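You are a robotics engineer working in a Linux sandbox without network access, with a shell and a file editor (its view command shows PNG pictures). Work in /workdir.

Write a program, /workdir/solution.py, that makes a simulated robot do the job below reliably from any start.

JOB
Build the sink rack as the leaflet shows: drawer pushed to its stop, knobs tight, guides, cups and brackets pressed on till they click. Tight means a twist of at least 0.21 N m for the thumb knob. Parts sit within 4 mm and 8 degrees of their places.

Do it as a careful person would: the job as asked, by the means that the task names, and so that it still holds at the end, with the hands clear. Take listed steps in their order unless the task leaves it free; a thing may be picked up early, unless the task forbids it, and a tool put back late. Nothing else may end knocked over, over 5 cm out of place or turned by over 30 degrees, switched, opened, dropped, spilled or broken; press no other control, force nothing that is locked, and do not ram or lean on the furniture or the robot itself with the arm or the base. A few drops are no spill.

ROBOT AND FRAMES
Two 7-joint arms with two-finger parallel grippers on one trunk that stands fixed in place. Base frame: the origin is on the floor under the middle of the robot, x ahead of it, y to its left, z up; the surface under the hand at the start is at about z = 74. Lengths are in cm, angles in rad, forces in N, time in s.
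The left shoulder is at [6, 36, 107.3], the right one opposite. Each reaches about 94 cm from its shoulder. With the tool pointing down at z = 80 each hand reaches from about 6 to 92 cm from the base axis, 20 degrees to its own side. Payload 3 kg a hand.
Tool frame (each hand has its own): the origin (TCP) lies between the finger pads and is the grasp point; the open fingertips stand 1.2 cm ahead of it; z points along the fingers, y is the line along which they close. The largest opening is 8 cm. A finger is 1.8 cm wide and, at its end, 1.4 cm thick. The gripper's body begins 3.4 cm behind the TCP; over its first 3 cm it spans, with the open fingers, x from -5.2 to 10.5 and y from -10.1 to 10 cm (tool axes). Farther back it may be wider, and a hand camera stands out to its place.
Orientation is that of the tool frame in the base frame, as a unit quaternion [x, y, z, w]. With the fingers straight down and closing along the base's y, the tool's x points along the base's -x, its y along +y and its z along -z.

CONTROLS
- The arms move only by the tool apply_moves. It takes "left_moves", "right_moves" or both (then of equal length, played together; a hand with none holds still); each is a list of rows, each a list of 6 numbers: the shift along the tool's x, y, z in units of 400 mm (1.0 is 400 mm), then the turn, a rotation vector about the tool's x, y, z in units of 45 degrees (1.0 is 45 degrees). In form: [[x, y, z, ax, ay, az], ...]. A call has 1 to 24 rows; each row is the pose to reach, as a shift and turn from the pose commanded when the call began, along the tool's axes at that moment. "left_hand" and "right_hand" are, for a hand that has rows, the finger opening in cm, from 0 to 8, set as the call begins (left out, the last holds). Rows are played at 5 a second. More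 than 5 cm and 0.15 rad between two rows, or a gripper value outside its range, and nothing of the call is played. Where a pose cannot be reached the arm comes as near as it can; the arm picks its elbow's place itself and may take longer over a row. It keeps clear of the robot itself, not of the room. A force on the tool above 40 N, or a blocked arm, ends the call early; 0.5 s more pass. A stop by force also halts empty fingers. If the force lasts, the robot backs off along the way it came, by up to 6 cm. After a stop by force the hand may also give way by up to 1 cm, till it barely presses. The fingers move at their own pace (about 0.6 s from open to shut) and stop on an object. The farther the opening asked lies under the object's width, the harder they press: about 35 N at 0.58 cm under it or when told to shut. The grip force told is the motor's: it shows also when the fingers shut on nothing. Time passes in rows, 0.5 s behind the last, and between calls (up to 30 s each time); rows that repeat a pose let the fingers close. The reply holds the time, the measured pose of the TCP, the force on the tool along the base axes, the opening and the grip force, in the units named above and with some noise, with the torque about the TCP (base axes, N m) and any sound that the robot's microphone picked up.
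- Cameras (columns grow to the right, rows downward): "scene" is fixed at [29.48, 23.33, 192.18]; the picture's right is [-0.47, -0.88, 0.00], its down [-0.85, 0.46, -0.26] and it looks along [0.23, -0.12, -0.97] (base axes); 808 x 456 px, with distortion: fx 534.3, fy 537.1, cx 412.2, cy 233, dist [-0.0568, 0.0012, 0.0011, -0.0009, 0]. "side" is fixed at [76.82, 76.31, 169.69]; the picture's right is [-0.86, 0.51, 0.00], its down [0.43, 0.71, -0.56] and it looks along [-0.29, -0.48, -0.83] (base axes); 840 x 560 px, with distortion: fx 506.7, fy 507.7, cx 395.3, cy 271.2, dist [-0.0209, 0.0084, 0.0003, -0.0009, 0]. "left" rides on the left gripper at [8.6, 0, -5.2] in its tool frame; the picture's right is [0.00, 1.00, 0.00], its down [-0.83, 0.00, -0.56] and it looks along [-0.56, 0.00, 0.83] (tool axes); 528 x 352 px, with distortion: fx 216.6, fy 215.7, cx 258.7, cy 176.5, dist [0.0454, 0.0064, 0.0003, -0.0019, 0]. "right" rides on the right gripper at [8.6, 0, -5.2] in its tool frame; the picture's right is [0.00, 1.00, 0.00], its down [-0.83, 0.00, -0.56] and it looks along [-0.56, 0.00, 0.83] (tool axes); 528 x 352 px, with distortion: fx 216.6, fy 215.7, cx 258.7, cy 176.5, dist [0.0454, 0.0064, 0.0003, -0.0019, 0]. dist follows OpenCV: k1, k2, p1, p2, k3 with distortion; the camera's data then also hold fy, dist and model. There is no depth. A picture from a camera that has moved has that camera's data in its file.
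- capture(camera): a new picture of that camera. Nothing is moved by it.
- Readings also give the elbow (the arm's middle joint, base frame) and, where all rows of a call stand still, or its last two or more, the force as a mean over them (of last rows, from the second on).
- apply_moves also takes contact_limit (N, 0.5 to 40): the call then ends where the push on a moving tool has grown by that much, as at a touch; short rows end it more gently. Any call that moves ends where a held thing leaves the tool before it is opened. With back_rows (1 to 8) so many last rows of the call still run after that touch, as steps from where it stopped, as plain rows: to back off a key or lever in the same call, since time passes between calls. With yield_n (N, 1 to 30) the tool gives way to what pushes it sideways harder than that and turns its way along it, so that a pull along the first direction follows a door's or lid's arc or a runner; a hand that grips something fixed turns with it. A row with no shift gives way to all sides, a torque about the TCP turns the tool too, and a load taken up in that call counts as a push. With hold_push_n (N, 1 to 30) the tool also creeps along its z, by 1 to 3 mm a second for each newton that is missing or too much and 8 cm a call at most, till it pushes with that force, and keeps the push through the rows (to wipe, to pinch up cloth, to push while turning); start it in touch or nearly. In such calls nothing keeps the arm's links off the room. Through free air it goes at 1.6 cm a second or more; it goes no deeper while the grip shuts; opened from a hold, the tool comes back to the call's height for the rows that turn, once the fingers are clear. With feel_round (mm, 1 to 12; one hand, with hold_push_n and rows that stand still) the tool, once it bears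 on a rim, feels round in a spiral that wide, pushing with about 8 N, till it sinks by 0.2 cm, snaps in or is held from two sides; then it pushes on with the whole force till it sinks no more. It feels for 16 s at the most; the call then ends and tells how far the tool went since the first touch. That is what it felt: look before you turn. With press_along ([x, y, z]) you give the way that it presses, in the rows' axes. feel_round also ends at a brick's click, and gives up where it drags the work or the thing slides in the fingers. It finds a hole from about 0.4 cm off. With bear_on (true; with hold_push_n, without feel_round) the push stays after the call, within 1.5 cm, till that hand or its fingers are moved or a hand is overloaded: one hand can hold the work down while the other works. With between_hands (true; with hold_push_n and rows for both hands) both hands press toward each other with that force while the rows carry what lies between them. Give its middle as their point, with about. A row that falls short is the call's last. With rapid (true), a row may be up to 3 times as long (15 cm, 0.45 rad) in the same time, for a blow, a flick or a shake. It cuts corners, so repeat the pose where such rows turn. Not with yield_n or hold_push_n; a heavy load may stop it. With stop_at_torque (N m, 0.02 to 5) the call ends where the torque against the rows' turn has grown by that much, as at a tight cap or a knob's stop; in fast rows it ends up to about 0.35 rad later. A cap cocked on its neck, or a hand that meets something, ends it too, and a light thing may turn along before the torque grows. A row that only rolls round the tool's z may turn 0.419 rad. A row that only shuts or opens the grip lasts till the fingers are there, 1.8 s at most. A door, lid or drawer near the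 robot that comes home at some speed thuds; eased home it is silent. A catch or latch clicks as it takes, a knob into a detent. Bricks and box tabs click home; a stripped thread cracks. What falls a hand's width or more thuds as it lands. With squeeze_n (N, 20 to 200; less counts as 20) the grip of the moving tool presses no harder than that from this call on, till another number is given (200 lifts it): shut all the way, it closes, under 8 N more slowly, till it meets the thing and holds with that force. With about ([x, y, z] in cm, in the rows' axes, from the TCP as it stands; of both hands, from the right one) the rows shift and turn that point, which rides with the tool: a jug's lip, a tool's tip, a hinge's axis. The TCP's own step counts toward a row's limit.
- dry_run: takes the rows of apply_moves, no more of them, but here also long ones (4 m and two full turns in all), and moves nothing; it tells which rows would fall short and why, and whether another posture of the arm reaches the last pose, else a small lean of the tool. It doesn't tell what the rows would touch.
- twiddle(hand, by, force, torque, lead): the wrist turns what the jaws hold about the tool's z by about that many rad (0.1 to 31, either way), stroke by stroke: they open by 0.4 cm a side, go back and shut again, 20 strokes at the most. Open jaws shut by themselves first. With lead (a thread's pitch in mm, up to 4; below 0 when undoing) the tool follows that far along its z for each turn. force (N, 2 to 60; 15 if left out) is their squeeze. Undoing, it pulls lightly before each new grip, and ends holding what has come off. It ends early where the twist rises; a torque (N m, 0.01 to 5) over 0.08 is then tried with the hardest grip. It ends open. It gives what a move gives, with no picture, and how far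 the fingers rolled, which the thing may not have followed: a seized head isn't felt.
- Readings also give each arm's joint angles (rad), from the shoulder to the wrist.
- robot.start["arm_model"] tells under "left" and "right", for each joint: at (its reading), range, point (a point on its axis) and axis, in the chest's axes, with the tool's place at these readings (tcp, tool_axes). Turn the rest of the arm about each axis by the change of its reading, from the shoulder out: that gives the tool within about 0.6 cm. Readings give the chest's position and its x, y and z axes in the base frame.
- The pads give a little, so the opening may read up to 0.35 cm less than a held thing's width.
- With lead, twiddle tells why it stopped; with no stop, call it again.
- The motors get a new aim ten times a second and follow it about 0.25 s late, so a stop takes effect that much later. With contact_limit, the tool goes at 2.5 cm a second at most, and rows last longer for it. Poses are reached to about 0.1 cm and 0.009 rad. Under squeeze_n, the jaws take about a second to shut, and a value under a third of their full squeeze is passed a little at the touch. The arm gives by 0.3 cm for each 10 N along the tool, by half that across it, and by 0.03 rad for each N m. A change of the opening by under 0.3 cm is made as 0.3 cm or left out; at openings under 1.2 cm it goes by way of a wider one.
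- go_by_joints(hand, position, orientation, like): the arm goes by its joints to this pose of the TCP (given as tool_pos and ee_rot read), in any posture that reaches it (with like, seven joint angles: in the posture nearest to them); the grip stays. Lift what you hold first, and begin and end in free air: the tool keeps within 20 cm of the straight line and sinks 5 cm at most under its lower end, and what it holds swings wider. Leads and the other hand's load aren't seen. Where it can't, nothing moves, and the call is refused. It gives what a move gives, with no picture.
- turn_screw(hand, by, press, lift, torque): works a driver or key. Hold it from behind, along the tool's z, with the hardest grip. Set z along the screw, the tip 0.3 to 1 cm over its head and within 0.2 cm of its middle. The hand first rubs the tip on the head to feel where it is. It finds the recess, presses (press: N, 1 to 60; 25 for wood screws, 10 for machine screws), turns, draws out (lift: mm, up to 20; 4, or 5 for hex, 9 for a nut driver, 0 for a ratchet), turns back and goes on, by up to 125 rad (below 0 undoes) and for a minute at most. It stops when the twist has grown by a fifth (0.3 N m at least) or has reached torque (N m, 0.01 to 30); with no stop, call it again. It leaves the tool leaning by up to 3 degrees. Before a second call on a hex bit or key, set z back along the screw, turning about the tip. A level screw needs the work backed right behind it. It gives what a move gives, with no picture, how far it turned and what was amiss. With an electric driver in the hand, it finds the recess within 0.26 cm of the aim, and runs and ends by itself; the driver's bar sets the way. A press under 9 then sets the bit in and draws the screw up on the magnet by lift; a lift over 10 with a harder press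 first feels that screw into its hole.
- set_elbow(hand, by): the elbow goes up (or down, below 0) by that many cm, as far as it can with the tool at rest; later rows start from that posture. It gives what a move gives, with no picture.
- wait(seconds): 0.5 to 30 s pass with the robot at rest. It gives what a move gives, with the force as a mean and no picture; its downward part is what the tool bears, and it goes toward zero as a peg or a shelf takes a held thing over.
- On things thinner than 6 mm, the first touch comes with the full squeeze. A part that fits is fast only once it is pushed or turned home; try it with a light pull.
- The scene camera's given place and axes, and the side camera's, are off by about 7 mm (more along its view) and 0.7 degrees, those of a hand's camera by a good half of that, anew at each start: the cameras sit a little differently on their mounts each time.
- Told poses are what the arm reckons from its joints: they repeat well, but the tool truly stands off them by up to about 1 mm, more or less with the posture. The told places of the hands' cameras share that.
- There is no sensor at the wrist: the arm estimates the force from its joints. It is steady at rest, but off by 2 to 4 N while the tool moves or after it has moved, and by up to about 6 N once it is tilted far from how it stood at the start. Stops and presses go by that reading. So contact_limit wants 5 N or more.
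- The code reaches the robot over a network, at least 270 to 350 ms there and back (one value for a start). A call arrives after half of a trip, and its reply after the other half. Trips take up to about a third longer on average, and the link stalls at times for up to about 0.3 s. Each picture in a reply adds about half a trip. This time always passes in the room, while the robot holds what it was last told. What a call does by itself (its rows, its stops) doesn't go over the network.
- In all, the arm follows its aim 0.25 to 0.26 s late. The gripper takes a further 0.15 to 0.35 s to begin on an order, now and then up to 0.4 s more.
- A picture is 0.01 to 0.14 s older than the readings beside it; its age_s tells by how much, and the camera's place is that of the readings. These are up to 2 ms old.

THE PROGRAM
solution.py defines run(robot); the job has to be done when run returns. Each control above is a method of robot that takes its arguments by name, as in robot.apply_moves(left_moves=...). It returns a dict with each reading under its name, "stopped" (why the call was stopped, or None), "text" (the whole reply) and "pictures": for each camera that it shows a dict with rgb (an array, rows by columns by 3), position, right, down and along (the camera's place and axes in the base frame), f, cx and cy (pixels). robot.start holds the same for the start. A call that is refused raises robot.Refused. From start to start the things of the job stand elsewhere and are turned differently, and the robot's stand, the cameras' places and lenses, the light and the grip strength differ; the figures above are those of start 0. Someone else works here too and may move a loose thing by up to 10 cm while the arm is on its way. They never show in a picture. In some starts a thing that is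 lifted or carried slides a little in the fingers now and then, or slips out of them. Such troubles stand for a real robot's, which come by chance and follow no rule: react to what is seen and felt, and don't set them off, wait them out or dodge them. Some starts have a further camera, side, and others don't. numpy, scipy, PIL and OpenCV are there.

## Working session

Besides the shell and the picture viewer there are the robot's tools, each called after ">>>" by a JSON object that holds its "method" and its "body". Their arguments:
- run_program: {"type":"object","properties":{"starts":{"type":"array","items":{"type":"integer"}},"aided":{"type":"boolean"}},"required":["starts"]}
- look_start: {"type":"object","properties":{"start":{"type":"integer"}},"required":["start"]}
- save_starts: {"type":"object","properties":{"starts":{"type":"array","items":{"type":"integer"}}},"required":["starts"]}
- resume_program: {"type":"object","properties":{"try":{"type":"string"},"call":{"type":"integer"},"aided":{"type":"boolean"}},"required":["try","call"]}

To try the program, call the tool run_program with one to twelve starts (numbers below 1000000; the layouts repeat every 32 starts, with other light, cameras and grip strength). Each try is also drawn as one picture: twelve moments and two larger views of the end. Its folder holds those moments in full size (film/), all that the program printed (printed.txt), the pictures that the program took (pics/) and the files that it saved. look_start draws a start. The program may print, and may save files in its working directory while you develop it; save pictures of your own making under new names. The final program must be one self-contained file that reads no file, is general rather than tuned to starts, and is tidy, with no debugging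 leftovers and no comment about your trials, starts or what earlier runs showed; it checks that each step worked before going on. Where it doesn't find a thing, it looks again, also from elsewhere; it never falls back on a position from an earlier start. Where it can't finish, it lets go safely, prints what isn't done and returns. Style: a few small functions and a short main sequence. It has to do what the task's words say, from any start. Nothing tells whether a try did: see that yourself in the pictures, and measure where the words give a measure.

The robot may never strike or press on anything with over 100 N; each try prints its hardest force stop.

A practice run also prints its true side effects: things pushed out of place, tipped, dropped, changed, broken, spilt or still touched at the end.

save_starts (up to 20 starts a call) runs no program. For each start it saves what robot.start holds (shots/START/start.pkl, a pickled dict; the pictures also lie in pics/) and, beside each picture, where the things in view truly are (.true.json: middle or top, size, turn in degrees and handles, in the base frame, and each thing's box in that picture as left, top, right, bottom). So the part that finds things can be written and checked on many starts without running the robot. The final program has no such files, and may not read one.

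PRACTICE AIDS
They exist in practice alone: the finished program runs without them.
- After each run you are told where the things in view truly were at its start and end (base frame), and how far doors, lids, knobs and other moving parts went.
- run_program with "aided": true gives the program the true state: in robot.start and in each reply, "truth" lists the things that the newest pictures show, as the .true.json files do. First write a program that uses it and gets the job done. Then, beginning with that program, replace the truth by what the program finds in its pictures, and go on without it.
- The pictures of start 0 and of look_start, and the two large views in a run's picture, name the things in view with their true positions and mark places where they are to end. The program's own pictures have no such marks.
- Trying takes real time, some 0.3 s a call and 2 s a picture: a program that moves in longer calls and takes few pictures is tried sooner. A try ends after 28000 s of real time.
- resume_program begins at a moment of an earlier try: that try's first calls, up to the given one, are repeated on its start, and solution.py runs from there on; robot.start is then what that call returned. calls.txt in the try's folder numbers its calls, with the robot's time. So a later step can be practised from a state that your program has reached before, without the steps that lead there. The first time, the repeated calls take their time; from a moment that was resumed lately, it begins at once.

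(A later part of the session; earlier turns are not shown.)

```bash
cd /workdir; cat src/a_geom.py src/b_models.py src/c_motion.py
```

```text
"""Builds the sink rack with two arms, guided by the hand cameras.

Every part is found by fitting its model to pictures. A part that lies the wrong way for its place is
passed from hand to hand until one hand has a grip that can fit it. Lengths are in cm; a pose is a
4 x 4 matrix.
"""
import contextlib
import copy
import functools
import itertools
from dataclasses import dataclass, field, replace

import cv2
import numpy as np
from scipy.linalg import eigh
from scipy.ndimage import map_coordinates
from scipy.spatial.transform import Rotation

cv2.setNumThreads(1)
RANDOM = np.random.default_rng(0)
X, Y, Z = np.eye(3)
SAME = np.eye(4)
TABLE, TABLE_DEPTH = 74.0, 70.0


class Trouble(Exception):
    """A step did not go as it should."""


class Blocked(Trouble):
    """An arm has no way to where it was to go."""


# ------------------------------------------------------------------ geometry

def unit(v):
    return v / (np.linalg.norm(v, axis=-1, keepdims=True) + 1e-12)


def shift(*v):
    pose = np.eye(4)
    pose[:3, 3] = np.ravel(v)
    return pose


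def turn(axis, degrees):
    pose = np.eye(4)
    pose[:3, :3] = cv2.Rodrigues(unit(np.asarray(axis, float)) * np.radians(degrees))[0]
    return pose


def frame(origin, approach, closing):
    """Pose with its z along `approach` and its y toward `closing`."""
    z = unit(np.asarray(approach, float))
    y = unit(closing - np.dot(closing, z) * z)
    pose = shift(origin)
    pose[:3, :3] = np.column_stack([np.cross(y, z), y, z])
    return pose


def inv(pose):
    return np.linalg.inv(pose)


def carry(pose, points):
    """The points as one pose, or each of many poses, carries them."""
    points = np.asarray(points, float)
    origin = pose[..., :3, 3] if points.ndim == 1 else pose[..., None, :3, 3]
    return points @ np.swapaxes(pose[..., :3, :3], -1, -2) + origin


def twist(pose):
    """Shift and rotation vector of a pose."""
    return np.concatenate([pose[..., :3, 3], Rotation.from_matrix(pose[..., :3, :3]).as_rotvec()], axis=-1)


def untwist(six):
    pose = shift(six[:3])
    pose[:3, :3] = cv2.Rodrigues(np.array(six[3:], float))[0]
    return pose


def gap(a, b):
    """Distance and angle (degrees) between two poses."""
    six = twist(inv(a) @ b)
    return np.linalg.norm(six[:3]), np.degrees(np.linalg.norm(six[3:]))


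def raised(pose, height):
    return shift(0, 0, height) @ pose


def backed(pose, distance):
    return pose @ shift(0, 0, -distance)


def spaced(a, b, pitch):
    """Points at the middles of equal steps from a to b."""
    count = max(1, int(round(np.linalg.norm(b - a) / pitch)))
    return a + np.outer((np.arange(count) + 0.5) / count, b - a)


def circle(radius, a=0.0, b=0.0, sides=20):
    angles = np.arange(sides) * 2 * np.pi / sides
    return np.c_[a + radius * np.cos(angles), b + radius * np.sin(angles)]


def oblong(xs, ys):
    return [(xs[0], ys[0]), (xs[1], ys[0]), (xs[1], ys[1]), (xs[0], ys[1])]


def about(middle, half):
    return middle - half, middle + half


def anticlockwise(outline):
    flat = np.array(outline, float)
    return flat if cv2.contourArea(flat.astype(np.float32), oriented=True) > 0 else flat[::-1]


class Prism:
    """A convex outline drawn out along one axis; `curved` marks an outline that stands for a curve."""

    def __init__(self, outline, span, tint=None, axis=2, curved=False):
        flat, up = anticlockwise(outline), np.eye(3)[axis]
        bottom, top = (np.roll(np.c_[flat, np.full(len(flat), level)], axis + 1, axis=1) for level in sorted(span))
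        sides = unit(np.cross(np.roll(bottom, -1, axis=0) - bottom, up))
        self.tint, self.corners = tint, np.vstack([bottom, top])
        self.normals = np.vstack([sides, -up, up])
        self.offsets = np.r_[(sides * bottom).sum(1), -up @ bottom[0], up @ top[0]]
        self.edges = []
        for i, j in zip(range(len(flat)), np.roll(range(len(flat)), -1)):
            self.edges += [(bottom[i], bottom[j], sides[i], -up, False), (top[i], top[j], sides[i], up, False),
                           (bottom[j], top[j], sides[i], sides[j], curved)]


def block(xs, ys, zs, tint=None):
    return Prism(oblong(xs, ys), zs, tint)


def cylinder(radius, span, tint=None, at=(0, 0), axis=2):
    return Prism(circle(radius, *at), span, tint, axis, curved=True)


def walls(xs, ys, zs, thick, tint=None):
    inner = (ys[0] + thick, ys[1] - thick)
    return [block(xs, (ys[0], inner[0]), zs, tint), block(xs, (inner[1], ys[1]), zs, tint),
            block((xs[0], xs[0] + thick), inner, zs, tint), block((xs[1] - thick, xs[1]), inner, zs, tint)]


class Shape:
    """A union of prisms, with points along its edges. `marks` are patches on top: (outline, height, tint)."""

    def __init__(self, pieces, marks=(), pitch=0.3):
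        self.pieces = pieces
        self.corners = np.vstack([piece.corners for piece in pieces])
        self.middle = (self.corners.min(0) + self.corners.max(0)) / 2
        self.radius = np.linalg.norm(self.corners - self.middle, axis=1).max()
        self.normals = np.vstack([piece.normals for piece in pieces])
        self.offsets = np.concatenate([piece.offsets for piece in pieces])
        self.firsts = np.cumsum([0] + [len(piece.offsets) for piece in pieces[:-1]])
        self.patches = [(piece.corners, piece.tint) for piece in pieces if piece.tint]
        edges = [(*edge, False) for piece in pieces for edge in piece.edges]
        for outline, height, tint in marks:
            ring = np.c_[anticlockwise(outline), np.full(len(outline), height)]
            self.patches.append((ring, tint))
            edges += [(a, b, Z, Z, False, True) for a, b in zip(ring, np.roll(ring, -1, axis=0))]
        self.patch_corners = np.array([corner for corners, _ in self.patches for corner in corners])
        self.patch_firsts = np.cumsum([0] + [len(corners) for corners, _ in self.patches])
        runs = [spaced(a, b, pitch) for a, b, *_ in edges]
        points, edge_of = np.vstack(runs), np.repeat(np.arange(len(edges)), [len(run) for run in runs])
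        start, end, face_a, face_b, curved, mark = (np.array(column)[edge_of] for column in zip(*edges))
        along = unit(end - start)
        keep = mark | np.where(curved, self.depth(points + 0.01 * face_a) > 0, self.is_crease(points, along, face_a))
        self.points, self.along, self.face_a, self.face_b, self.curved = (column[keep] for column in (points, along, face_a, face_b, curved))

    def depth(self, points):
        """About the distance from the surface, below zero inside."""
        return np.maximum.reduceat(points @ self.normals.T - self.offsets, self.firsts, axis=1).min(1)

    def is_crease(self, points, along, face):
        """Whether the union really has an edge there, not a seam in a flat face or inside it."""
        across = np.cross(along, face)
        angles = (np.arange(24) + 0.5) * np.pi / 12
        inside = sum(self.depth(points + 0.02 * (np.cos(a) * face + np.sin(a) * across)) < 1e-6 for a in angles)
        return (inside != 12) & (inside < 23)

    def hides(self, points, eye, margin=-0.012):
        """Whether the shape, grown by the margin, lies between each point and the eye."""
        near = points @ self.normals.T - self.offsets - margin
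        slope = (eye @ self.normals.T - self.offsets - margin) - near
        crossing = -near / np.where(np.abs(slope) < 1e-9, 1e-9, slope)
        enter = np.maximum.reduceat(np.where(slope < -1e-9, crossing, 0.0), self.firsts, axis=1)
        leave = np.minimum.reduceat(np.where(slope < -1e-9, 1.0, crossing), self.firsts, axis=1)
        return (enter < np.minimum(leave, 1.0)).any(1)

    def seen_from(self, eye):
        """Indices of the edge points that show from the eye."""
        to_eye = eye - self.points
        front_a, front_b = (to_eye * self.face_a).sum(1) > 0, (to_eye * self.face_b).sum(1) > 0
        index = np.flatnonzero(np.where(self.curved, front_a != front_b, front_a | front_b))
        return index[~self.hides(self.points[index], eye)]


# ------------------------------------------------------------------ the hand

FINGERTIP, HALF_FINGER, WIDEST = 1.2, 0.9, 8.0
BODY = np.array([[(-2.2, -10.1, -5.0), (2.2, 10.1, -3.4)], [(-3.1, -10.1, -10.3), (3.1, 10.1, -5.0)],
                 [(3.0, -2.0, -9.5), (10.5, 2.0, -4.8)], [(-5.2, -1.8, -8.8), (-3.0, 1.8, -4.6)],
                 [(-4.4, -4.4, -16.0), (4.4, 4.4, -10.3)]]) + [(-0.5, -0.5, -0.5), (0.5, 0.5, 0.2)]
HAND_BALLS = np.array([(0, y, -7, 4.6) for y in (-7.5, -2.5, 2.5, 7.5)] + [(0, y, -1.3, 2.6) for y in (-3.5, 0, 3.5)]
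                      + [(8, 0, -7, 3.4), (0, 0, -13, 5), (0, 0, -21, 6.5)], float)


def hand_boxes(narrow, wide):
    """Lowest and highest corners of the boxes that the hand fills between two openings."""
    steps = [(HALF_FINGER, 1.4, -0.5, FINGERTIP), (1.05, 2.0, -1.7, -0.5), (1.05, 2.7, -3.4, -1.7)]
    fingers = [[(-half, narrow / 2, back), (half, wide / 2 + thick, front)] for half, thick, back, front in steps]
    return np.vstack([fingers, np.sort(np.multiply(fingers, (1, -1, 1)), axis=1), BODY])


def skin(boxes, pitches):
    """Points on the faces of the boxes."""
    points = []
    for (low, high), pitch in zip(boxes, pitches):
        grid = np.array(list(itertools.product(*(np.linspace(a, b, int((b - a) / pitch) + 2) for a, b in zip(low, high)))))
        points.append(grid[((grid == low) | (grid == high)).any(1)])
    return np.vstack(points)


@functools.lru_cache(64)
def hand_skin(narrow, wide):
    return skin(hand_boxes(narrow, wide), [0.7] * 6 + [1.4] * 4 + [2.5])


def outside(boxes, points):
    """How far the nearest of the points is from the boxes."""
    return np.maximum(boxes[:, None, 0] - points, points - boxes[:, None, 1]).max(2).min()


def box_gaps(boxes, others, poses):
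    """Least gap between the boxes and the other boxes, for each pose of these."""
    theirs = poses[:, :3, :3].swapaxes(1, 2)
    mine = np.broadcast_to(np.eye(3), theirs.shape)
    axes = np.concatenate([mine, theirs, unit(np.cross(mine[:, :, None], theirs[:, None])).reshape(-1, 9, 3)], axis=1).swapaxes(1, 2)
    (a, half_a), (b, half_b) = ((some.mean(-2) @ along, np.ptp(some, axis=-2) / 2 @ np.abs(along))
                                for some, along in ((boxes, axes), (others, theirs @ axes)))
    b += poses[:, None, :3, 3] @ axes
    return (np.abs(a[:, :, None] - b[:, None]) - half_a[:, :, None] - half_b[:, None]).max(3).min((1, 2))


def finger_pieces(opening):
    outlines = [[(0, -0.5), (0, 1.2), (1.35, 1.2), (1.65, -0.5)], [(0.8, -0.5), (1.65, -0.5), (2.1, -1.5), (1.1, -1.5)],
                [(1.1, -1.5), (2.1, -1.5), (2.8, -2.8), (2.8, -4.5), (1.6, -4.5)]]
    return [Prism((np.array(outline) + (opening / 2, 0)) * (side, 1), about(0, half), tint, axis=0)
            for side in (-1, 1) for outline, half, tint in zip(outlines, (0.95, 1.0, 1.05), ('dark', None, None))]


# ------------------------------------------------------------------ the parts

@dataclass(eq=False)
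class Grip:
    """Where the tool stands on a part. `fits` marks a grip with which the part can be put in its place. The open fingers
    leave `play` on each side and may stay back by `give`. Grips of one `family` differ only by a turn that leaves the part alike."""
    pose: np.ndarray
    width: float
    cost: float
    fits: bool
    play: float
    give: float
    family: int = 0

    @property
    def opening(self):
        return min(WIDEST, self.width + 2 * self.play)

    def boxes(self):
        """What the hand fills as it comes in along its axis and closes."""
        return hand_boxes(self.width, self.opening) - [[[0, 0, 6], [0, 0, 0]]]


def pinch(tip, approach, closing, width, tilts=(0,), cost=0.0, fits=False, play=0.7, give=0.45):
    """Grips whose fingertips come as far as `tip`: one for each tilt and each side for the camera."""
    grips = []
    for tilt in tilts:
        lead = FINGERTIP * np.cos(np.radians(tilt)) + HALF_FINGER * abs(np.sin(np.radians(tilt)))
        pose = frame(tip - lead * approach, approach, closing) @ turn(Y, tilt)
        grips += [Grip(pose @ turn(Z, roll), width, cost + abs(tilt) / 40, fits, play, give) for roll in (0, 180)]
    return grips


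def leaning(*degrees):
    return (0, *degrees, *(-angle for angle in degrees))


@dataclass(eq=False)
class Kind:
    """A sort of thing. Each of its `cues` is a tint, the points where it may show best and the size of the patch; `rests` are
    the ways it can lie flat and `leans` some ways it can lean; `alike` are the turns that leave it the same, `twins` those
    that leave it nearly so but for some dark `telltales`, and `spin` is the axis about which it is round. `plain` is the merit
    that it has when well seen."""
    name: str
    shape: Shape
    cues: list = ()
    rests: list = field(default_factory=lambda: [SAME])
    leans: list = field(default_factory=list)
    grips: list = field(default_factory=list)
    alike: list = field(default_factory=lambda: [SAME])
    spin: np.ndarray = None
    yaws: range = range(0, 360, 15)
    margin: float = 0.05
    twins: list = ()
    dark_parts: list = ()
    plain: float = 0.55

    def levers(self, pose):
        """How far the thing, in that pose, reaches out from each of the room's axes through its middle."""
        corners = (self.shape.corners - self.shape.middle) @ pose[:3, :3].T
        return np.sqrt(((corners ** 2).sum(1, keepdims=True) - corners ** 2).max(0))

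    def spread(self, pose):
        """How far off a first guess at its pose may be."""
        loose, levers = bool(self.leans), self.levers(pose)
        return np.r_[[0.4 + 0.05 * self.shape.radius] * 2, 0.3 * loose, [0.12 * loose] * 2, 0.4 / np.sqrt(levers[2] + 3)]

    def slack(self, pose):
        """How far off a good guess may be."""
        turning = np.minimum(0.35 / self.levers(pose), 0.15)
        return np.r_[0.35, 0.35, 0.15, turning[:2] if self.leans else [0.004] * 2, turning[2]]

    def angle(self, pose, other):
        """Degrees between two poses, as far as they can be told apart."""
        if self.spin is None:
            return min(gap(pose @ same, other)[1] for same in self.alike)
        axis = other[:3, :3] @ self.spin
        return np.degrees(np.arccos(np.clip(max((pose @ same)[:3, :3] @ self.spin @ axis for same in self.alike), -1, 1)))

    def __post_init__(self):
        grips = []
        for (family, grip), same in itertools.product(enumerate(self.grips), self.alike):
            pose = same @ grip.pose
            fresh = all(np.abs(pose - other.pose).max() > 1e-6 for other in grips)
            if fresh and outside(grip.boxes(), carry(inv(pose), self.shape.points)) > -0.04:
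                grips.append(replace(grip, pose=pose, family=family))
        self.grips = grips


def turns(axis, count):
    return [turn(axis, 360 * k / count) for k in range(count)]


SIDES = (-1, 1)
PLATE_TOP, POST_LENGTH, SHELF_FLOOR, SHELF_TOP, SHELF_WALL = 1.38, 12.5, 0.4, 2.85, 7.1
STUDS = [(11.0 * u, 5.5 * v) for v in (1, -1) for u in SIDES]
< truncated lines 355-541 >
...        covered = np.zeros(high - low, np.uint8)
            cv2.fillConvexPoly(covered, cv2.convexHull(((cells - low)[:, ::-1] * 16).astype(np.int32)), 1, shift=4)
            spots = self.CORNER + (np.argwhere(covered) + low) * self.CELL - pose[:2, 3]
            normals = piece.normals @ pose[:3, :3].T
            up = normals[:, 2] > 0.3
            roof = pose[2, 3] + ((piece.offsets[up] - spots @ normals[up, :2].T) / normals[up, 2]).min(1)
            window = self.top[low[0]:high[0], low[1]:high[1]]
            window[covered > 0] = np.maximum(window[covered > 0], np.minimum(roof, corners[:, 2].max()))

    @classmethod
    def under(cls, points, layer):
        cells = np.clip(np.rint((points[..., :2] - cls.CORNER) / cls.CELL).astype(int), 0, cls.SIZE - 1)
        return layer[cells[..., 0], cells[..., 1]]

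    def headroom(self, points, layer):
        """Least height of each set of points over what lies under them."""
        return (points[..., 2] - self.under(points, layer)).min(-1)


BALL_BOTTOM = np.vstack([-Z] + [np.c_[circle(np.sin(a), sides=10), np.full(10, -np.cos(a))] for a in (0.7, 1.35)])


def undersides(balls):
    points = balls[..., None, :3] + balls[..., None, 3:] * BALL_BOTTOM
    return points.reshape(*balls.shape[:-2], -1, 3)


def apart(balls, others):
    """Least gap between two sets of balls (x, y, z, radius)."""
    a, b = balls[..., :, None, :], others[..., None, :, :]
    return (np.linalg.norm(a[..., :3] - b[..., :3], axis=-1) - a[..., 3] - b[..., 3]).min((-1, -2))


def between(start, goal, step=4.7, long_way=False):
    """Poses on the straight way to the goal; `long_way` rolls the other way round the tool's axis."""
    change = inv(start) @ goal
    x, y, z, w = Rotation.from_matrix(change[:3, :3]).as_quat()
    roll = (np.degrees(2 * np.arctan2(z, w)) + 180) % 360 - 180
    swing = twist(change @ turn(Z, -roll))[3:]
    roll -= 360 * np.sign(roll) * long_way
    angle = np.hypot(np.linalg.norm(swing), np.radians(roll))
    count = int(max(np.linalg.norm(change[:3, 3]) / step, angle / 0.14)) + 1
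    return [start @ untwist(np.r_[change[:3, 3], swing] * t) @ turn(Z, roll * t) for t in np.arange(1, count + 1) / count]


def arch(heights):
    """The lowest line without dips that stays over the heights."""
    line = np.array(heights, float)
    for i, j in itertools.combinations(range(len(line)), 2):
        line[i:j + 1] = np.maximum(line[i:j + 1], np.linspace(heights[i], heights[j], j - i + 1))
    return line


# ------------------------------------------------------------------ the arms

DOWN = frame((0, 0, 0), -Z, Y)
EASY_POSTURE = np.array([0, 0.2, 0, 1.9, 0, 1.0, 0])
POSTURE_PULL = np.array([0, 0, 0.25, 0, 0.08, 0, 0])
EASY_REACH, FULL_REACH = 51, 79


@dataclass
class Way:
    """Poses that `rise` and `poses` that go on to a goal. The arm would `miss` them by that much; the way is `clear` if the
    other arm leaves room, and `smooth` if the arm's present posture suits it."""
    rise: list
    poses: list
    miss: float
    clear: bool
    smooth: bool


class Arm:
    """One arm: its readings, its kinematics and what it holds (`load`, by `grip`, at `hold` in the tool's frame)."""

    def __init__(self, shop, side):
        self.shop, self.side, self.load, self.grip, self.hold = shop, side, None, None, SAME
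        start = shop.robot.start
        model, chest = start['arm_model'][side], np.array(start['chest axes'])
        self.at, self.home, self.limits = self.joints, self.pose, np.array(model['range'])
        self.limits[3, 0], self.limits[5] = 0.5, (-0.1, 3.0)
        self.axes, self.pivots = np.array(model['axis']) @ chest, np.array(model['point']) @ chest + start['chest position']
        self.screws = np.zeros((7, 4, 4))
        self.screws[:, :3, :3] = np.cross(np.eye(3), unit(self.axes)[:, None])
        self.screws[:, :3, 3] = np.cross(self.pivots, unit(self.axes))
        self.camera_fix = SAME

    def reading(self, name):
        return np.array(self.shop.readings[f'{self.side}_{name}'], float)

    @property
    def joints(self):
        return self.reading('joint angles')

    @property
    def width(self):
        return float(self.reading('width'))

    @property
    def pose(self):
        pose = shift(self.reading('tool_pos'))
        pose[:3, :3] = Rotation.from_quat(self.reading('ee_rot')).as_matrix()
        return pose

    @property
    def other(self):
        return next(arm for arm in self.shop.arms if arm is not self)

    def reach(self, spot):
        return np.linalg.norm((spot - self.pivots[0])[:2])

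    def chain(self, joints):
        """Tool poses, and the joints' pivots and axes, for many postures."""
        angles = (joints - self.at)[:, :, None, None]
        steps = SAME + np.sin(angles) * self.screws + (1 - np.cos(angles)) * (self.screws @ self.screws)
        links = np.stack(list(itertools.accumulate(steps.swapaxes(0, 1), np.matmul)), axis=1)
        pivots, axes = (np.einsum('nkij,kj->nki', links[..., :3, :3], v) for v in (self.pivots, self.axes))
        return links[:, 6] @ self.home, pivots + links[..., :3, 3], axes

    def approach(self, joints, goals, pull):
        """One step of the postures toward the goals, and how far off they were."""
        tools, pivots, axes = self.chain(joints)
        turning = Rotation.from_matrix(goals[:, :3, :3] @ tools[:, :3, :3].swapaxes(1, 2)).as_rotvec()
        miss = np.c_[(goals - tools)[:, :3, 3] / 40, turning]
        size = np.linalg.norm(miss, axis=1, keepdims=True)
        lever = np.concatenate([np.cross(axes, tools[:, None, :3, 3] - pivots) / 40, axes], axis=2)
        cramp = np.maximum(0, self.limits[:, 0] + 0.4 - joints) - np.maximum(0, joints - self.limits[:, 1] + 0.4)
        drift = pull * (0.3 * cramp - POSTURE_PULL * joints)
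        wanted = miss * np.minimum(1, 0.6 / (size + 1e-9)) - np.einsum('nki,nk->ni', lever, drift)
        step = lever @ np.linalg.solve(lever.swapaxes(1, 2) @ lever + 2e-3 * np.eye(6), wanted[..., None])
        return joints + drift + step[..., 0], size[:, 0] * 40

    def strain(self, joints):
        """A cost for postures near the ends of the joints' travel or with a twisted arm."""
        margin = np.minimum(joints - self.limits[:, 0], self.limits[:, 1] - joints)
        cost = 8 * (np.maximum(0, 0.5 - margin) ** 2).sum(1) + 0.25 * joints[:, 4] ** 2 + 0.25 * joints[:, 2] ** 2
        return np.where(margin.min(1) > 0.08, cost, np.inf)

    def postures(self, goals):
        """A posture for each goal and its strain, endless where the goal is out of reach."""
        joints, roll = np.tile(EASY_POSTURE, (len(goals), 1)), self.limits[6].mean()
        for pull in [1] * 16 + [0] * 5:
            joints, miss = self.approach(joints, goals, pull)
            joints[:, :6] = np.clip(joints[:, :6], *self.limits[:6].T)
            joints[:, 6] = (joints[:, 6] - roll + np.pi) % (2 * np.pi) + roll - np.pi
        return joints, np.where(miss < 0.3, self.strain(joints), np.inf)

    def follow(self, poses):
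        """The postures along a way from where the arm is, and the worst miss on it."""
        joints, postures, worst = self.joints[None], [], 0
        for pose in poses:
            for pull in (0.5, 0, 0):
                joints, miss = self.approach(joints, pose[None], pull)
                joints = np.clip(joints, *self.limits.T)
            postures.append(joints[0])
            worst = max(worst, miss[0])
        return np.array(postures), worst

    def balls(self, joints=None):
        """Balls that cover the arm (the first six) and its hand, for each posture."""
        tools, pivots, axes = self.chain(self.joints[None] if joints is None else joints)
        wrist, elbow = pivots[:, 5], pivots[:, 3]
        centres = [wrist + 6 * axes[:, 5], wrist - 6 * axes[:, 5], 0.7 * wrist + 0.3 * elbow, 0.4 * wrist + 0.6 * elbow,
                   elbow, (elbow + pivots[:, 0]) / 2]
        centres = np.concatenate([np.stack(centres, axis=1), carry(tools, HAND_BALLS[:, :3])], axis=1)
        radii = np.r_[6, 6, 8.5, 8.5, 9, 9, HAND_BALLS[:, 3]]
        return np.concatenate([centres, np.broadcast_to(radii[:, None], (*centres.shape[:2], 1))], axis=2)

    def boxes(self):
        """Boxes that cover the hand and its load, in the tool's frame."""
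        if not self.load:
            return hand_boxes(0, WIDEST)
        corners = carry(self.hold, self.load.kind.shape.corners)
        return np.vstack([hand_boxes(self.width, self.width), [[corners.min(0), corners.max(0)]]])

    def arm_gaps(self, joints, others):
        """Least gap between this arm and the other, but for that between the hands, for each pair of postures."""
        mine, theirs = self.balls(joints), self.other.balls(others)
        return np.minimum(apart(mine[:, :6], theirs), apart(mine, theirs[:, :6]))

    def gaps(self, joints):
        """How near this arm comes to the other in each of the postures."""
        hands = box_gaps(self.boxes(), self.other.boxes(), inv(self.chain(joints)[0]) @ self.other.pose)
        return np.minimum(hands, self.arm_gaps(joints, self.other.joints[None]))

    def keeps_clear(self, joints, clearance):
        """Whether the postures stay that far from the other arm, or about as far as this arm is now."""
        return self.gaps(joints).min() > min(clearance, self.gaps(self.joints[None])[0] - 0.5)

    def costs(self, goals, relief):
        """Strain of each goal, endless where the arm cannot take it or would touch things; and the postures."""
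        joints, strain = self.postures(goals)
        clear = relief.headroom(undersides(self.balls(joints)[:, :6]), relief.wide) > 0
        return np.where(clear & (backed(goals, 6)[:, 0, 3] < self.shop.wall - 15), strain, np.inf), joints

    def outline(self):
        """Points of the hand and its load, or of the empty hand at any opening, in the tool's frame."""
        if not self.load:
            return hand_skin(0, WIDEST)
        return np.vstack([hand_skin(*[round(self.width, 1)] * 2), carry(self.hold, self.load.kind.shape.points[::3])])

    def play(self, poses, opening=None, **options):
        """Moves through the poses; returns the last reply."""
        if opening is not None:
            options[f'{self.side}_hand'] = float(np.clip(opening, 0, WIDEST))
        for first in range(0, len(poses), 21):
            batch = np.array(poses[first:first + 21])
            rows = twist(inv(self.pose) @ batch) / np.repeat([40, np.pi / 4], 3)
            reply = self.shop.call('apply_moves', **{f'{self.side}_moves': rows.tolist()}, **options)
            if reply['stopped'] or np.greater(gap(self.pose, batch[-1]), (1.5, 4)).any():
                break
        return reply

    def glide(self, poses, opening=None):
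        """Moves through the poses in free air."""
        stopped = self.play(poses, opening)['stopped']
        if stopped:
            raise Trouble(f'the {self.side} arm was stopped: {stopped}')

    def slide(self, goal, step=2.5, opening=None):
        self.glide(between(self.pose, goal, step), opening)

    def withdraw(self, distance):
        """Draws the hand back along its axis, slowly at first."""
        start = self.pose
        self.slide(backed(start, 3), 0.8)
        self.slide(backed(start, distance), 3.5)

    def route(self, goal, relief, long_way, clearance):
        """The way up, over whatever stands between, and down to the goal."""
        start, (step, margin) = self.pose, (2.3, 1.5 + self.load.kind.shape.radius / 4) if self.load else (3.5, 1.5)
        level = np.array([start] + between(start, goal, step, long_way))
        heights = level[:, 2, 3] + np.maximum(0, margin - relief.headroom(carry(level, self.outline()), relief.wide))
        for _ in range(2):
            level[:, 2, 3] = arch(heights)
            joints, miss = self.follow(level)
            room = relief.headroom(undersides(self.balls(joints)[:, :6]), relief.wide)
            heights = level[:, 2, 3] + np.maximum(0, 1 - room)
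            if room.min() > 0:
                break
        level[:, 2, 3] = arch(heights)
        rise = between(start, level[0], step) + [level[0]] if level[0, 2, 3] > start[2, 3] + 0.2 else []
        poses = [pose for a, b in zip(level, level[1:]) for pose in between(a, b)]
        poses += [level[-1]] + between(level[-1], goal, 2.3) if level[-1, 2, 3] > goal[2, 3] + 0.01 else []
        twisted = abs(self.joints[2]) > 1.4 and not self.shop.holder
        return Way(rise, poses + [goal], miss, self.keeps_clear(joints, clearance), miss < 3 and not twisted)

    def way_to(self, goal, clearance):
        relief = self.shop.relief()
        way = self.route(goal, relief, False, clearance)
        return way if way.miss < 1 else min(way, self.route(goal, relief, True, clearance), key=lambda way: way.miss)

    def swing_over(self, goal):
        """Takes the tool over the goal in a fresh posture by way of the joints, high over the table, if the robot finds a way."""
        high, above = (raised(pose, max(0, 116 - pose[2, 3])) for pose in (self.pose, goal))
        if self.keeps_clear(self.follow(between(self.pose, high))[0], 0.5):
            self.slide(high, 4.5)
            with contextlib.suppress(Blocked):
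                self.shop.call('go_by_joints', hand=self.side, position=above[:3, 3].tolist(),
                               orientation=Rotation.from_matrix(above[:3, :3]).as_quat().tolist(),
                               like=self.postures(goal[None])[0][0].tolist())

    def pursue(self, way, opening=None):
        """Follows the way, or else swings over its end and comes down. The fingers open once they have room."""
        goal = way.poses[-1]
        for swing in (not (way.clear and way.smooth), True):
            if swing:
                self.swing_over(goal)
                way = self.way_to(goal, 0.5)
            if way.clear and way.miss < 3:
                if way.rise and (opening or 0) > self.width + 1:
                    self.glide(way.rise)
                    way.rise = []
                self.glide(way.rise + way.poses, opening)
                if np.less(gap(self.pose, goal), (1, 3)).all():
                    return
        raise Blocked(f'the {self.side} arm finds no way')

    def travel(self, goal, opening=None, clearance=3.0):
        """Takes the tool to the goal, clear of the things and of the other arm, which makes room if its hand is empty."""
        way = self.way_to(goal, clearance)
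        if not (self.other.load or way.clear and way.smooth):
            self.other.park()
            way = self.way_to(goal, clearance)
        if not way.clear:
            raise Blocked('the other arm is in the way')
        self.pursue(way, opening)

    def park(self):
        """Takes the hand out of the way, if it can."""
        rest = shift(40, self.pivots[0, 1] * 1.45, 112) @ DOWN
        if gap(self.pose, rest)[0] > 5:
            with contextlib.suppress(Blocked):
                self.pursue(self.way_to(rest, 0.5))
```

```bash
cd /workdir; sed -n 148,313p src/b_models.py; sed -n 1,45p src/c_motion.py
```

```text
SIDES = (-1, 1)
PLATE_TOP, POST_LENGTH, SHELF_FLOOR, SHELF_TOP, SHELF_WALL = 1.38, 12.5, 0.4, 2.85, 7.1
STUDS = [(11.0 * u, 5.5 * v) for v in (1, -1) for u in SIDES]
RACK_MIDDLE, GUIDE_SPAN, BRACKET_SPAN, CUP_SPAN = -0.1, 8.9, 5.88, 4.22


def base_kind():
    pieces = [block(about(0, 12.6), about(0, 8.1), (0, PLATE_TOP), 'white'),
              block(about(0, 5.95), (7.54, 8.1), (PLATE_TOP, 2.7), 'dark')]
    for u, v in STUDS:
        pieces += walls(about(u, 1.2), about(v + RACK_MIDDLE, 1.2), (PLATE_TOP, 3.77), 0.3, 'white')
    holes = [(circle(0.33, u * GUIDE_SPAN, RACK_MIDDLE + v * 2.6, 12), PLATE_TOP, 'dark') for u in SIDES for v in SIDES]
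    return Kind('base', Shape(pieces, holes), [('white', (0, 0, 1.2), 18), ('dark', (0, 7.8, 2.2), 3)], plain=0.46)


def guide_kind():
    pieces = [block(about(0, 0.5), about(0, 3.8), (0, 2), 'dark')]
    pieces += [cylinder(0.29, (-0.78, 0), 'dark', (0, v * 2.6)) for v in SIDES]
    grips = pinch((0, 0, 0.25), -Z, X, 1, leaning(15, 30), fits=True) + pinch((0, 0, 1.1), -Z, X, 1, leaning(20), 1, True)
    grips += pinch((0, 2.3, 0.25), -Z, X, 1, leaning(20), 0.6, give=1.1) + pinch((0, 0, 1.7), Z, X, 1, cost=0.6, give=1.1)
    for v in (-1.1, 0, 1.1):
        grips += pinch((-0.3, v, 1), -X, Z, 2, leaning(15, 30), give=0.5)
    grips += pinch((0, 2.1, 1), -Y, X, 1, leaning(25)) + pinch((-0.3, 0, 1), -X, Y, 7.6, leaning(15, 30), 7)
    rests = [turn(Y, 90), SAME, turn(Y, 180)]
    leans = [turn(Y, 90) @ turn(Z, side * 12) for side in SIDES] + [turn(Y, 110), turn(Y, 70)]
    return Kind('guide', Shape(pieces, pitch=0.2), [('dark', [(0, 0, 1), (0, 2.4, 1)], 3.5)], rests, leans, grips, turns(Z, 2),
                twins=[shift(Z) @ roll @ shift(-Z) for roll in turns(Y, 8)[1:]], dark_parts=[Shape(pieces[:1]), Shape(pieces[1:], pitch=0.15)], plain=0.66)


def drawer_kind():
    pieces = walls(about(0, 8.25), about(0, 6.5), (0, 6), 0.25, 'beige')
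    pieces += [block(about(0, 8), about(0, 6.25), (0, 0.3), 'beige'), block(about(0, 2), (-8.1, -6.5), (3.4, 4.7))]
    grips = pinch((0, 6.38, 3.9), -Z, Y, 0.25, leaning(15, 30), 2.5, True, 1.0)
    for u in SIDES:
        grips += pinch((u * 8.13, 0, 3.9), -Z, X, 0.25, leaning(15, 30), fits=True, play=1.0)
        grips += pinch((u * 3.5, -6.38, 3.9), -Z, Y, 0.25, leaning(15), 3, True, 1.0)
    return Kind('drawer', Shape(pieces, pitch=0.5), [('beige', (0, 0, 3), 13)], grips=grips, twins=[turn(Z, 180)],
                dark_parts=[Shape(pieces[-1:], pitch=0.2)], plain=0.5)


def post_kind():
    pieces = [block(about(0, 0.8), about(0, 0.8), (0, POST_LENGTH), 'wood'), cylinder(0.28, (POST_LENGTH, 14.1))]
    grips = pinch((0, 0, 10.7), -Z, Y, 1.6, leaning(15, 30), fits=True)
    for height in (3, 6.2):
        grips += pinch((-0.65, 0, height), -X, Y, 1.6, leaning(20), 0.3)
    return Kind('post', Shape(pieces), [('wood', (0, 0, 7), 2)], [SAME, turn(Y, 90)], [turn(Y, 80)], grips, turns(Z, 4),
                twins=turns(Z, 16)[1:4])


def shelf_kind():
    pieces = [block(about(0, 12.5), about(0, 7.3), (0, SHELF_FLOOR), 'white')]
    pieces += walls(about(0, 8.64), about(0, 7.3), (SHELF_FLOOR, SHELF_TOP), 0.39, 'white')
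    pieces += [block(about(0, 4), (-7.33, -7.3), (0.62, 2.2), 'green')]
    for v, span, half in ((-SHELF_WALL, BRACKET_SPAN, 1.14), (SHELF_WALL, CUP_SPAN, 2.26)):
        pieces += [block(about(a * span + b * half, 0.12), about(v, 0.2), (SHELF_TOP, 3.16), 'dark') for a in SIDES for b in SIDES]
    marks = [(oblong(about(0, 4), (-6.5, -4.5)), SHELF_FLOOR, 'green')]
    marks += [(circle(0.47, u, v, 12), SHELF_FLOOR, 'dark') for u, v in STUDS]
    grips = []
    for side in SIDES:
        grips += pinch((0, side * SHELF_WALL, 0.8), -Z, Y, 0.39, leaning(15, 30), fits=True, play=0.9)
        grips += pinch((side * 8.45, 0, 0.8), -Z, X, 0.39, leaning(15, 30), 0.8, True, 0.9)
    return Kind('shelf', Shape(pieces, marks), [('green', (0, -5.5, SHELF_FLOOR), 4)], grips=grips, plain=0.38)


def knob_kind():
    pieces = [cylinder(0.8, (0, 2.2), 'brass'), cylinder(1.4, (2.2, 3.76), 'dark')]
    grips = pinch((0, 0, 2.3), -Z, Y, 2.8, fits=True) + pinch((-0.95, 0, 3.1), -X, Y, 2.8, leaning(15, 30))
    grips += pinch((-0.95, 0, 1.05), -X, Y, 1.6, leaning(15, 30), 0.2) + pinch((0, 0, 1.6), Z, Y, 1.6, cost=0.2)
    grips += pinch((-0.95, 0, 1.88), -X, Z, 3.76, leaning(22), 1.5, give=0.85)
    rests, leans = ([turn(Y, tilt) for tilt in tilts] for tilts in ((90, 0, 180), (76, 64, 103)))
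    cues = [('brass', (0, 0, 1.1), 2), ('dark', (0, 0, 3.5), 3)]
    return Kind('knob', Shape(pieces, pitch=0.2), cues, rests, leans, grips, turns(Z, 16), Z)


def hook(half, tint):
    """The cap and the lip that go over a wall of the shelf; the lip lies toward -y."""
    lip = [(-0.22, 0), (-0.55, 0), (-0.55, -1.2), (-0.5, -1.2), (-0.22, -0.95)]
    return [block(about(0, half), about(0, 0.55), (0, 1), tint), Prism(lip, about(0, half), tint, axis=0)]


def bracket_kind():
    leg = [(0.22, 0), (0.55, 0), (0.55, -2.4), (0.5, -2.4), (0.22, -2.15)]
    arm = [[(0.55, -2.4), (0.55, -0.4), (2.05, -0.4), (2.2, -0.55), (2.2, -2.4)], oblong((2.2, 3.3), (-2.4, -1.8)),
           [(3.75, -2.4), (3.75, -0.4), (3.45, -0.4), (3.3, -0.55), (3.3, -2.4)]]
    pieces = hook(0.9, 'orange') + [Prism(leg, about(0, 0.9), 'orange', axis=0)]
    pieces += [Prism(outline, about(0, 0.6), 'orange', axis=0) for outline in arm]
    grips = pinch((0, 0, -0.2), -Z, Y, 1.1, leaning(15, 30), fits=True) + pinch((0, 2.0, -2.0), -Z, X, 1.2, leaning(20), 0.5)
    grips += pinch((0, 2.1, -0.75), Z, X, 1.2, leaning(20, 40)) + pinch((0, 1.2, -1.6), -Y, X, 1.2, leaning(20), 0.2)
    for side in SIDES:
        grips += pinch((side * 0.45, 0, 0.8), side * X, Y, 1.1, leaning(15, 30), give=0.9)
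        grips += pinch((side * 0.3, 1.6, -0.8), side * X, Y, 4.3, leaning(15, 30), 1, give=0.6)
        grips += pinch((side * 0.45, 1.8, -1.4), side * X, Z, 2, leaning(15, 30), 0.5, give=0.7)
    rests, leans = ([turn(Y, side * tilt) @ turn(Z, side * -5.6) for side in SIDES for tilt in tilts] for tilts in ((90,), (105, 75)))
    rests += [SAME, turn(X, 90), turn(X, -90), turn(X, 203)]
    return Kind('bracket', Shape(pieces, pitch=0.15), [('orange', (0, 1.1, -1), 3.5)], rests, leans, grips)


def cup_kind():
    pieces = hook(2.0, 'green') + [block(about(0, 2.5), ys, (-6, 0), 'green') for ys in ((0.22, 0.5), (4.57, 4.85))]
    pieces += [Prism([(u * 2.8, 0.52), (u * 2.5, 0.22), (u * 2.5, 4.85), (u * 2.8, 4.55)], (-6, 0), 'green') for u in SIDES]
    pieces += [block(about(0, 2.5), (0.5, 4.57), (-6, -5.7), 'green')]
    grips = pinch((0, 0, -0.6), -Z, Y, 1.1, leaning(15, 30), fits=True) + pinch((0, 2.9, -2.2), -Z, X, 5.6, leaning(20), 0.5, give=1)
    grips += pinch((0, 2.5, -3.8), Z, X, 5.6, leaning(25), 0.2) + pinch((0, 2.53, -3.8), Z, Y, 4.63, leaning(25), 0.2)
    for side in SIDES:
        grips += pinch((0, 2.53 + side * 0.1, -4.3), side * Y, X, 5.6, leaning(15, 30), give=1.2)
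        grips += pinch((-side * 0.4, 2.53, -4.3), side * X, Y, 4.63, leaning(15, 30), give=1.5)
    rests = [SAME, turn(X, 81), turn(X, -90), turn(Y, 90), turn(Y, -90)]
    return Kind('cup', Shape(pieces), [('green', (0, 2.4, -3), 6)], rests, [turn(X, 193)], grips)


def rod_kind():
    pieces = [cylinder(0.48, about(0, 6.8), 'brass', axis=0)]
    pieces += [cylinder(0.72, (side * 6.8, side * 7.65), 'brass', axis=0) for side in SIDES]
    grips = pinch((0, 0, -0.5), -Z, Y, 0.96, leaning(20), fits=True, give=0.6)
    grips += pinch((2.6, 0, -0.5), -Z, Y, 0.96, leaning(20), 0.6, True, give=0.6)
    grips += pinch((5.7, 0, -0.5), -Z, Y, 0.96, leaning(20), 2, give=0.6)
    return Kind('rod', Shape(pieces), [('brass', [(0, 0, 0), (3, 0, 0), (6, 0, 0)], 3.5)], [SAME], [turn(Y, 8), turn(Y, 16)], grips,
                [a @ b for a in turns(X, 24) for b in turns(Z, 2)], X, range(0, 360, 10))


def tray_kind(fixtures):
    pieces = [block(about(0, 13.17), about(0, 15.67), (0, 0.4), 'grey'), *walls(about(0, 13.5), about(0, 16), (0, 1.05), 0.33, 'grey')]
    pieces += [block(about(u, a), about(v, b), (0.4, top), 'grey') for u, v, a, b, top in fixtures]
    return Kind('tray', Shape(pieces, pitch=0.6), margin=0, plain=0.4)


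def leaflet_kind():
    drawings = [(u, v, 1.5, 1.0) for u, v in ((5, 24), (-15, 13.5), (-5, 13.5), (5, 13.5), (15, 13.5), (-10, 5))]
    marks = [(oblong(about(u, a), about(v, b)), 0, 'beige') for u, v, a, b in drawings]
    marks += [(oblong((7.8, 12.2), (8, 9)), 0, 'green')]
    return Kind('leaflet', Shape([block(about(0, 21), (0.5, 31), (-0.5, 0), 'white')], marks, 1.0), rests=[turn(X, 61)])


@functools.lru_cache(16)
def hand_kind(opening):
    body = [block(*zip(low, high)) for low, high in BODY]
    return Kind('hand', Shape(finger_pieces(opening) + body, pitch=99), margin=0.25)


BASE, GUIDE, DRAWER, POST, SHELF = base_kind(), guide_kind(), drawer_kind(), post_kind(), shelf_kind()
KNOB, BRACKET, CUP, ROD, LEAFLET = knob_kind(), bracket_kind(), cup_kind(), rod_kind(), leaflet_kind()
DRAWER_TRAY = tray_kind([(7.5, -6.8, 4.5, 0.2, 3.15), (10, 0.45, 0.92, 0.9, 1.9), (10, 10.4, 0.92, 0.9, 1.9),
                         (-5, -13.1, 0.3, 1, 1.8), (5, -13.1, 0.3, 1, 1.8)])
SHELF_TRAY = tray_kind([(u * 3.2, -4.97, 1.25, 1.25, 2) for u in (-3, -1, 1, 3)]
                       + [(u * 3.3, -11.55, 0.22, 0.22, 1.2) for u in (-3, -1, 1, 3)])
FLOORS = {DRAWER_TRAY: 0.4, SHELF_TRAY: 0.4, BASE: PLATE_TOP, DRAWER: 0.3, SHELF: SHELF_FLOOR}
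COUNTS = {BASE: 1, DRAWER: 1, SHELF: 1, POST: 4, CUP: 2, ROD: 1, KNOB: 4, BRACKET: 2, GUIDE: 2}


@dataclass(eq=False)
class Thing:
    """A thing where it is; `fitted` marks a part of the rack, `stuck` lists the headings in which it would not slide."""
    kind: Kind
    pose: np.ndarray
    fitted: bool = False
    stuck: list = field(default_factory=list)

    @property
    def middle(self):
        return carry(self.pose, self.kind.shape.middle)


UNSEEN = Thing(Kind('room that may be taken', Shape([block((25, 110), (-70, 85), (0, 15), 'white'),
                                                     block((76, 110), (-35, 50), (0, 26))], pitch=99)), shift(0, 0, TABLE))


# ------------------------------------------------------------------ room to move

class Relief:
    """How high things stand over each spot of the table, as they are and grown sideways."""
    CELL, CORNER, SIZE = 0.2, np.array([15.0, -80.0]), np.array([520, 880])

    def __init__(self, things, ground):
        self.top = ground.astype(np.float32)
        for thing in things:
            for piece in thing.kind.shape.pieces:
                self.add(piece, thing.pose)
        self.near, self.wide = (cv2.dilate(self.top, np.ones((size, size))) for size in (3, 21))

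    def crowding(self):
        """How much stands round each spot."""
        return cv2.GaussianBlur(self.wide - TABLE, (0, 0), 5 / self.CELL)

    def add(self, piece, pose):
        corners = carry(pose, piece.corners)
        cells = (corners[:, :2] - self.CORNER) / self.CELL
        low, high = (np.clip(end, 0, self.SIZE).astype(int) for end in (cells.min(0) - 1, cells.max(0) + 2))
        if (high > low).all():
            covered = np.zeros(high - low, np.uint8)
            cv2.fillConvexPoly(covered, cv2.convexHull(((cells - low)[:, ::-1] * 16).astype(np.int32)), 1, shift=4)
            spots = self.CORNER + (np.argwhere(covered) + low) * self.CELL - pose[:2, 3]
            normals = piece.normals @ pose[:3, :3].T
            up = normals[:, 2] > 0.3
            roof = pose[2, 3] + ((piece.offsets[up] - spots @ normals[up, :2].T) / normals[up, 2]).min(1)
            window = self.top[low[0]:high[0], low[1]:high[1]]
            window[covered > 0] = np.maximum(window[covered > 0], np.minimum(roof, corners[:, 2].max()))

    @classmethod
    def under(cls, points, layer):
        cells = np.clip(np.rint((points[..., :2] - cls.CORNER) / cls.CELL).astype(int), 0, cls.SIZE - 1)
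        return layer[cells[..., 0], cells[..., 1]]

    def headroom(self, points, layer):
        """Least height of each set of points over what lies under them."""
        return (points[..., 2] - self.under(points, layer)).min(-1)


BALL_BOTTOM = np.vstack([-Z] + [np.c_[circle(np.sin(a), sides=10), np.full(10, -np.cos(a))] for a in (0.7, 1.35)])
```

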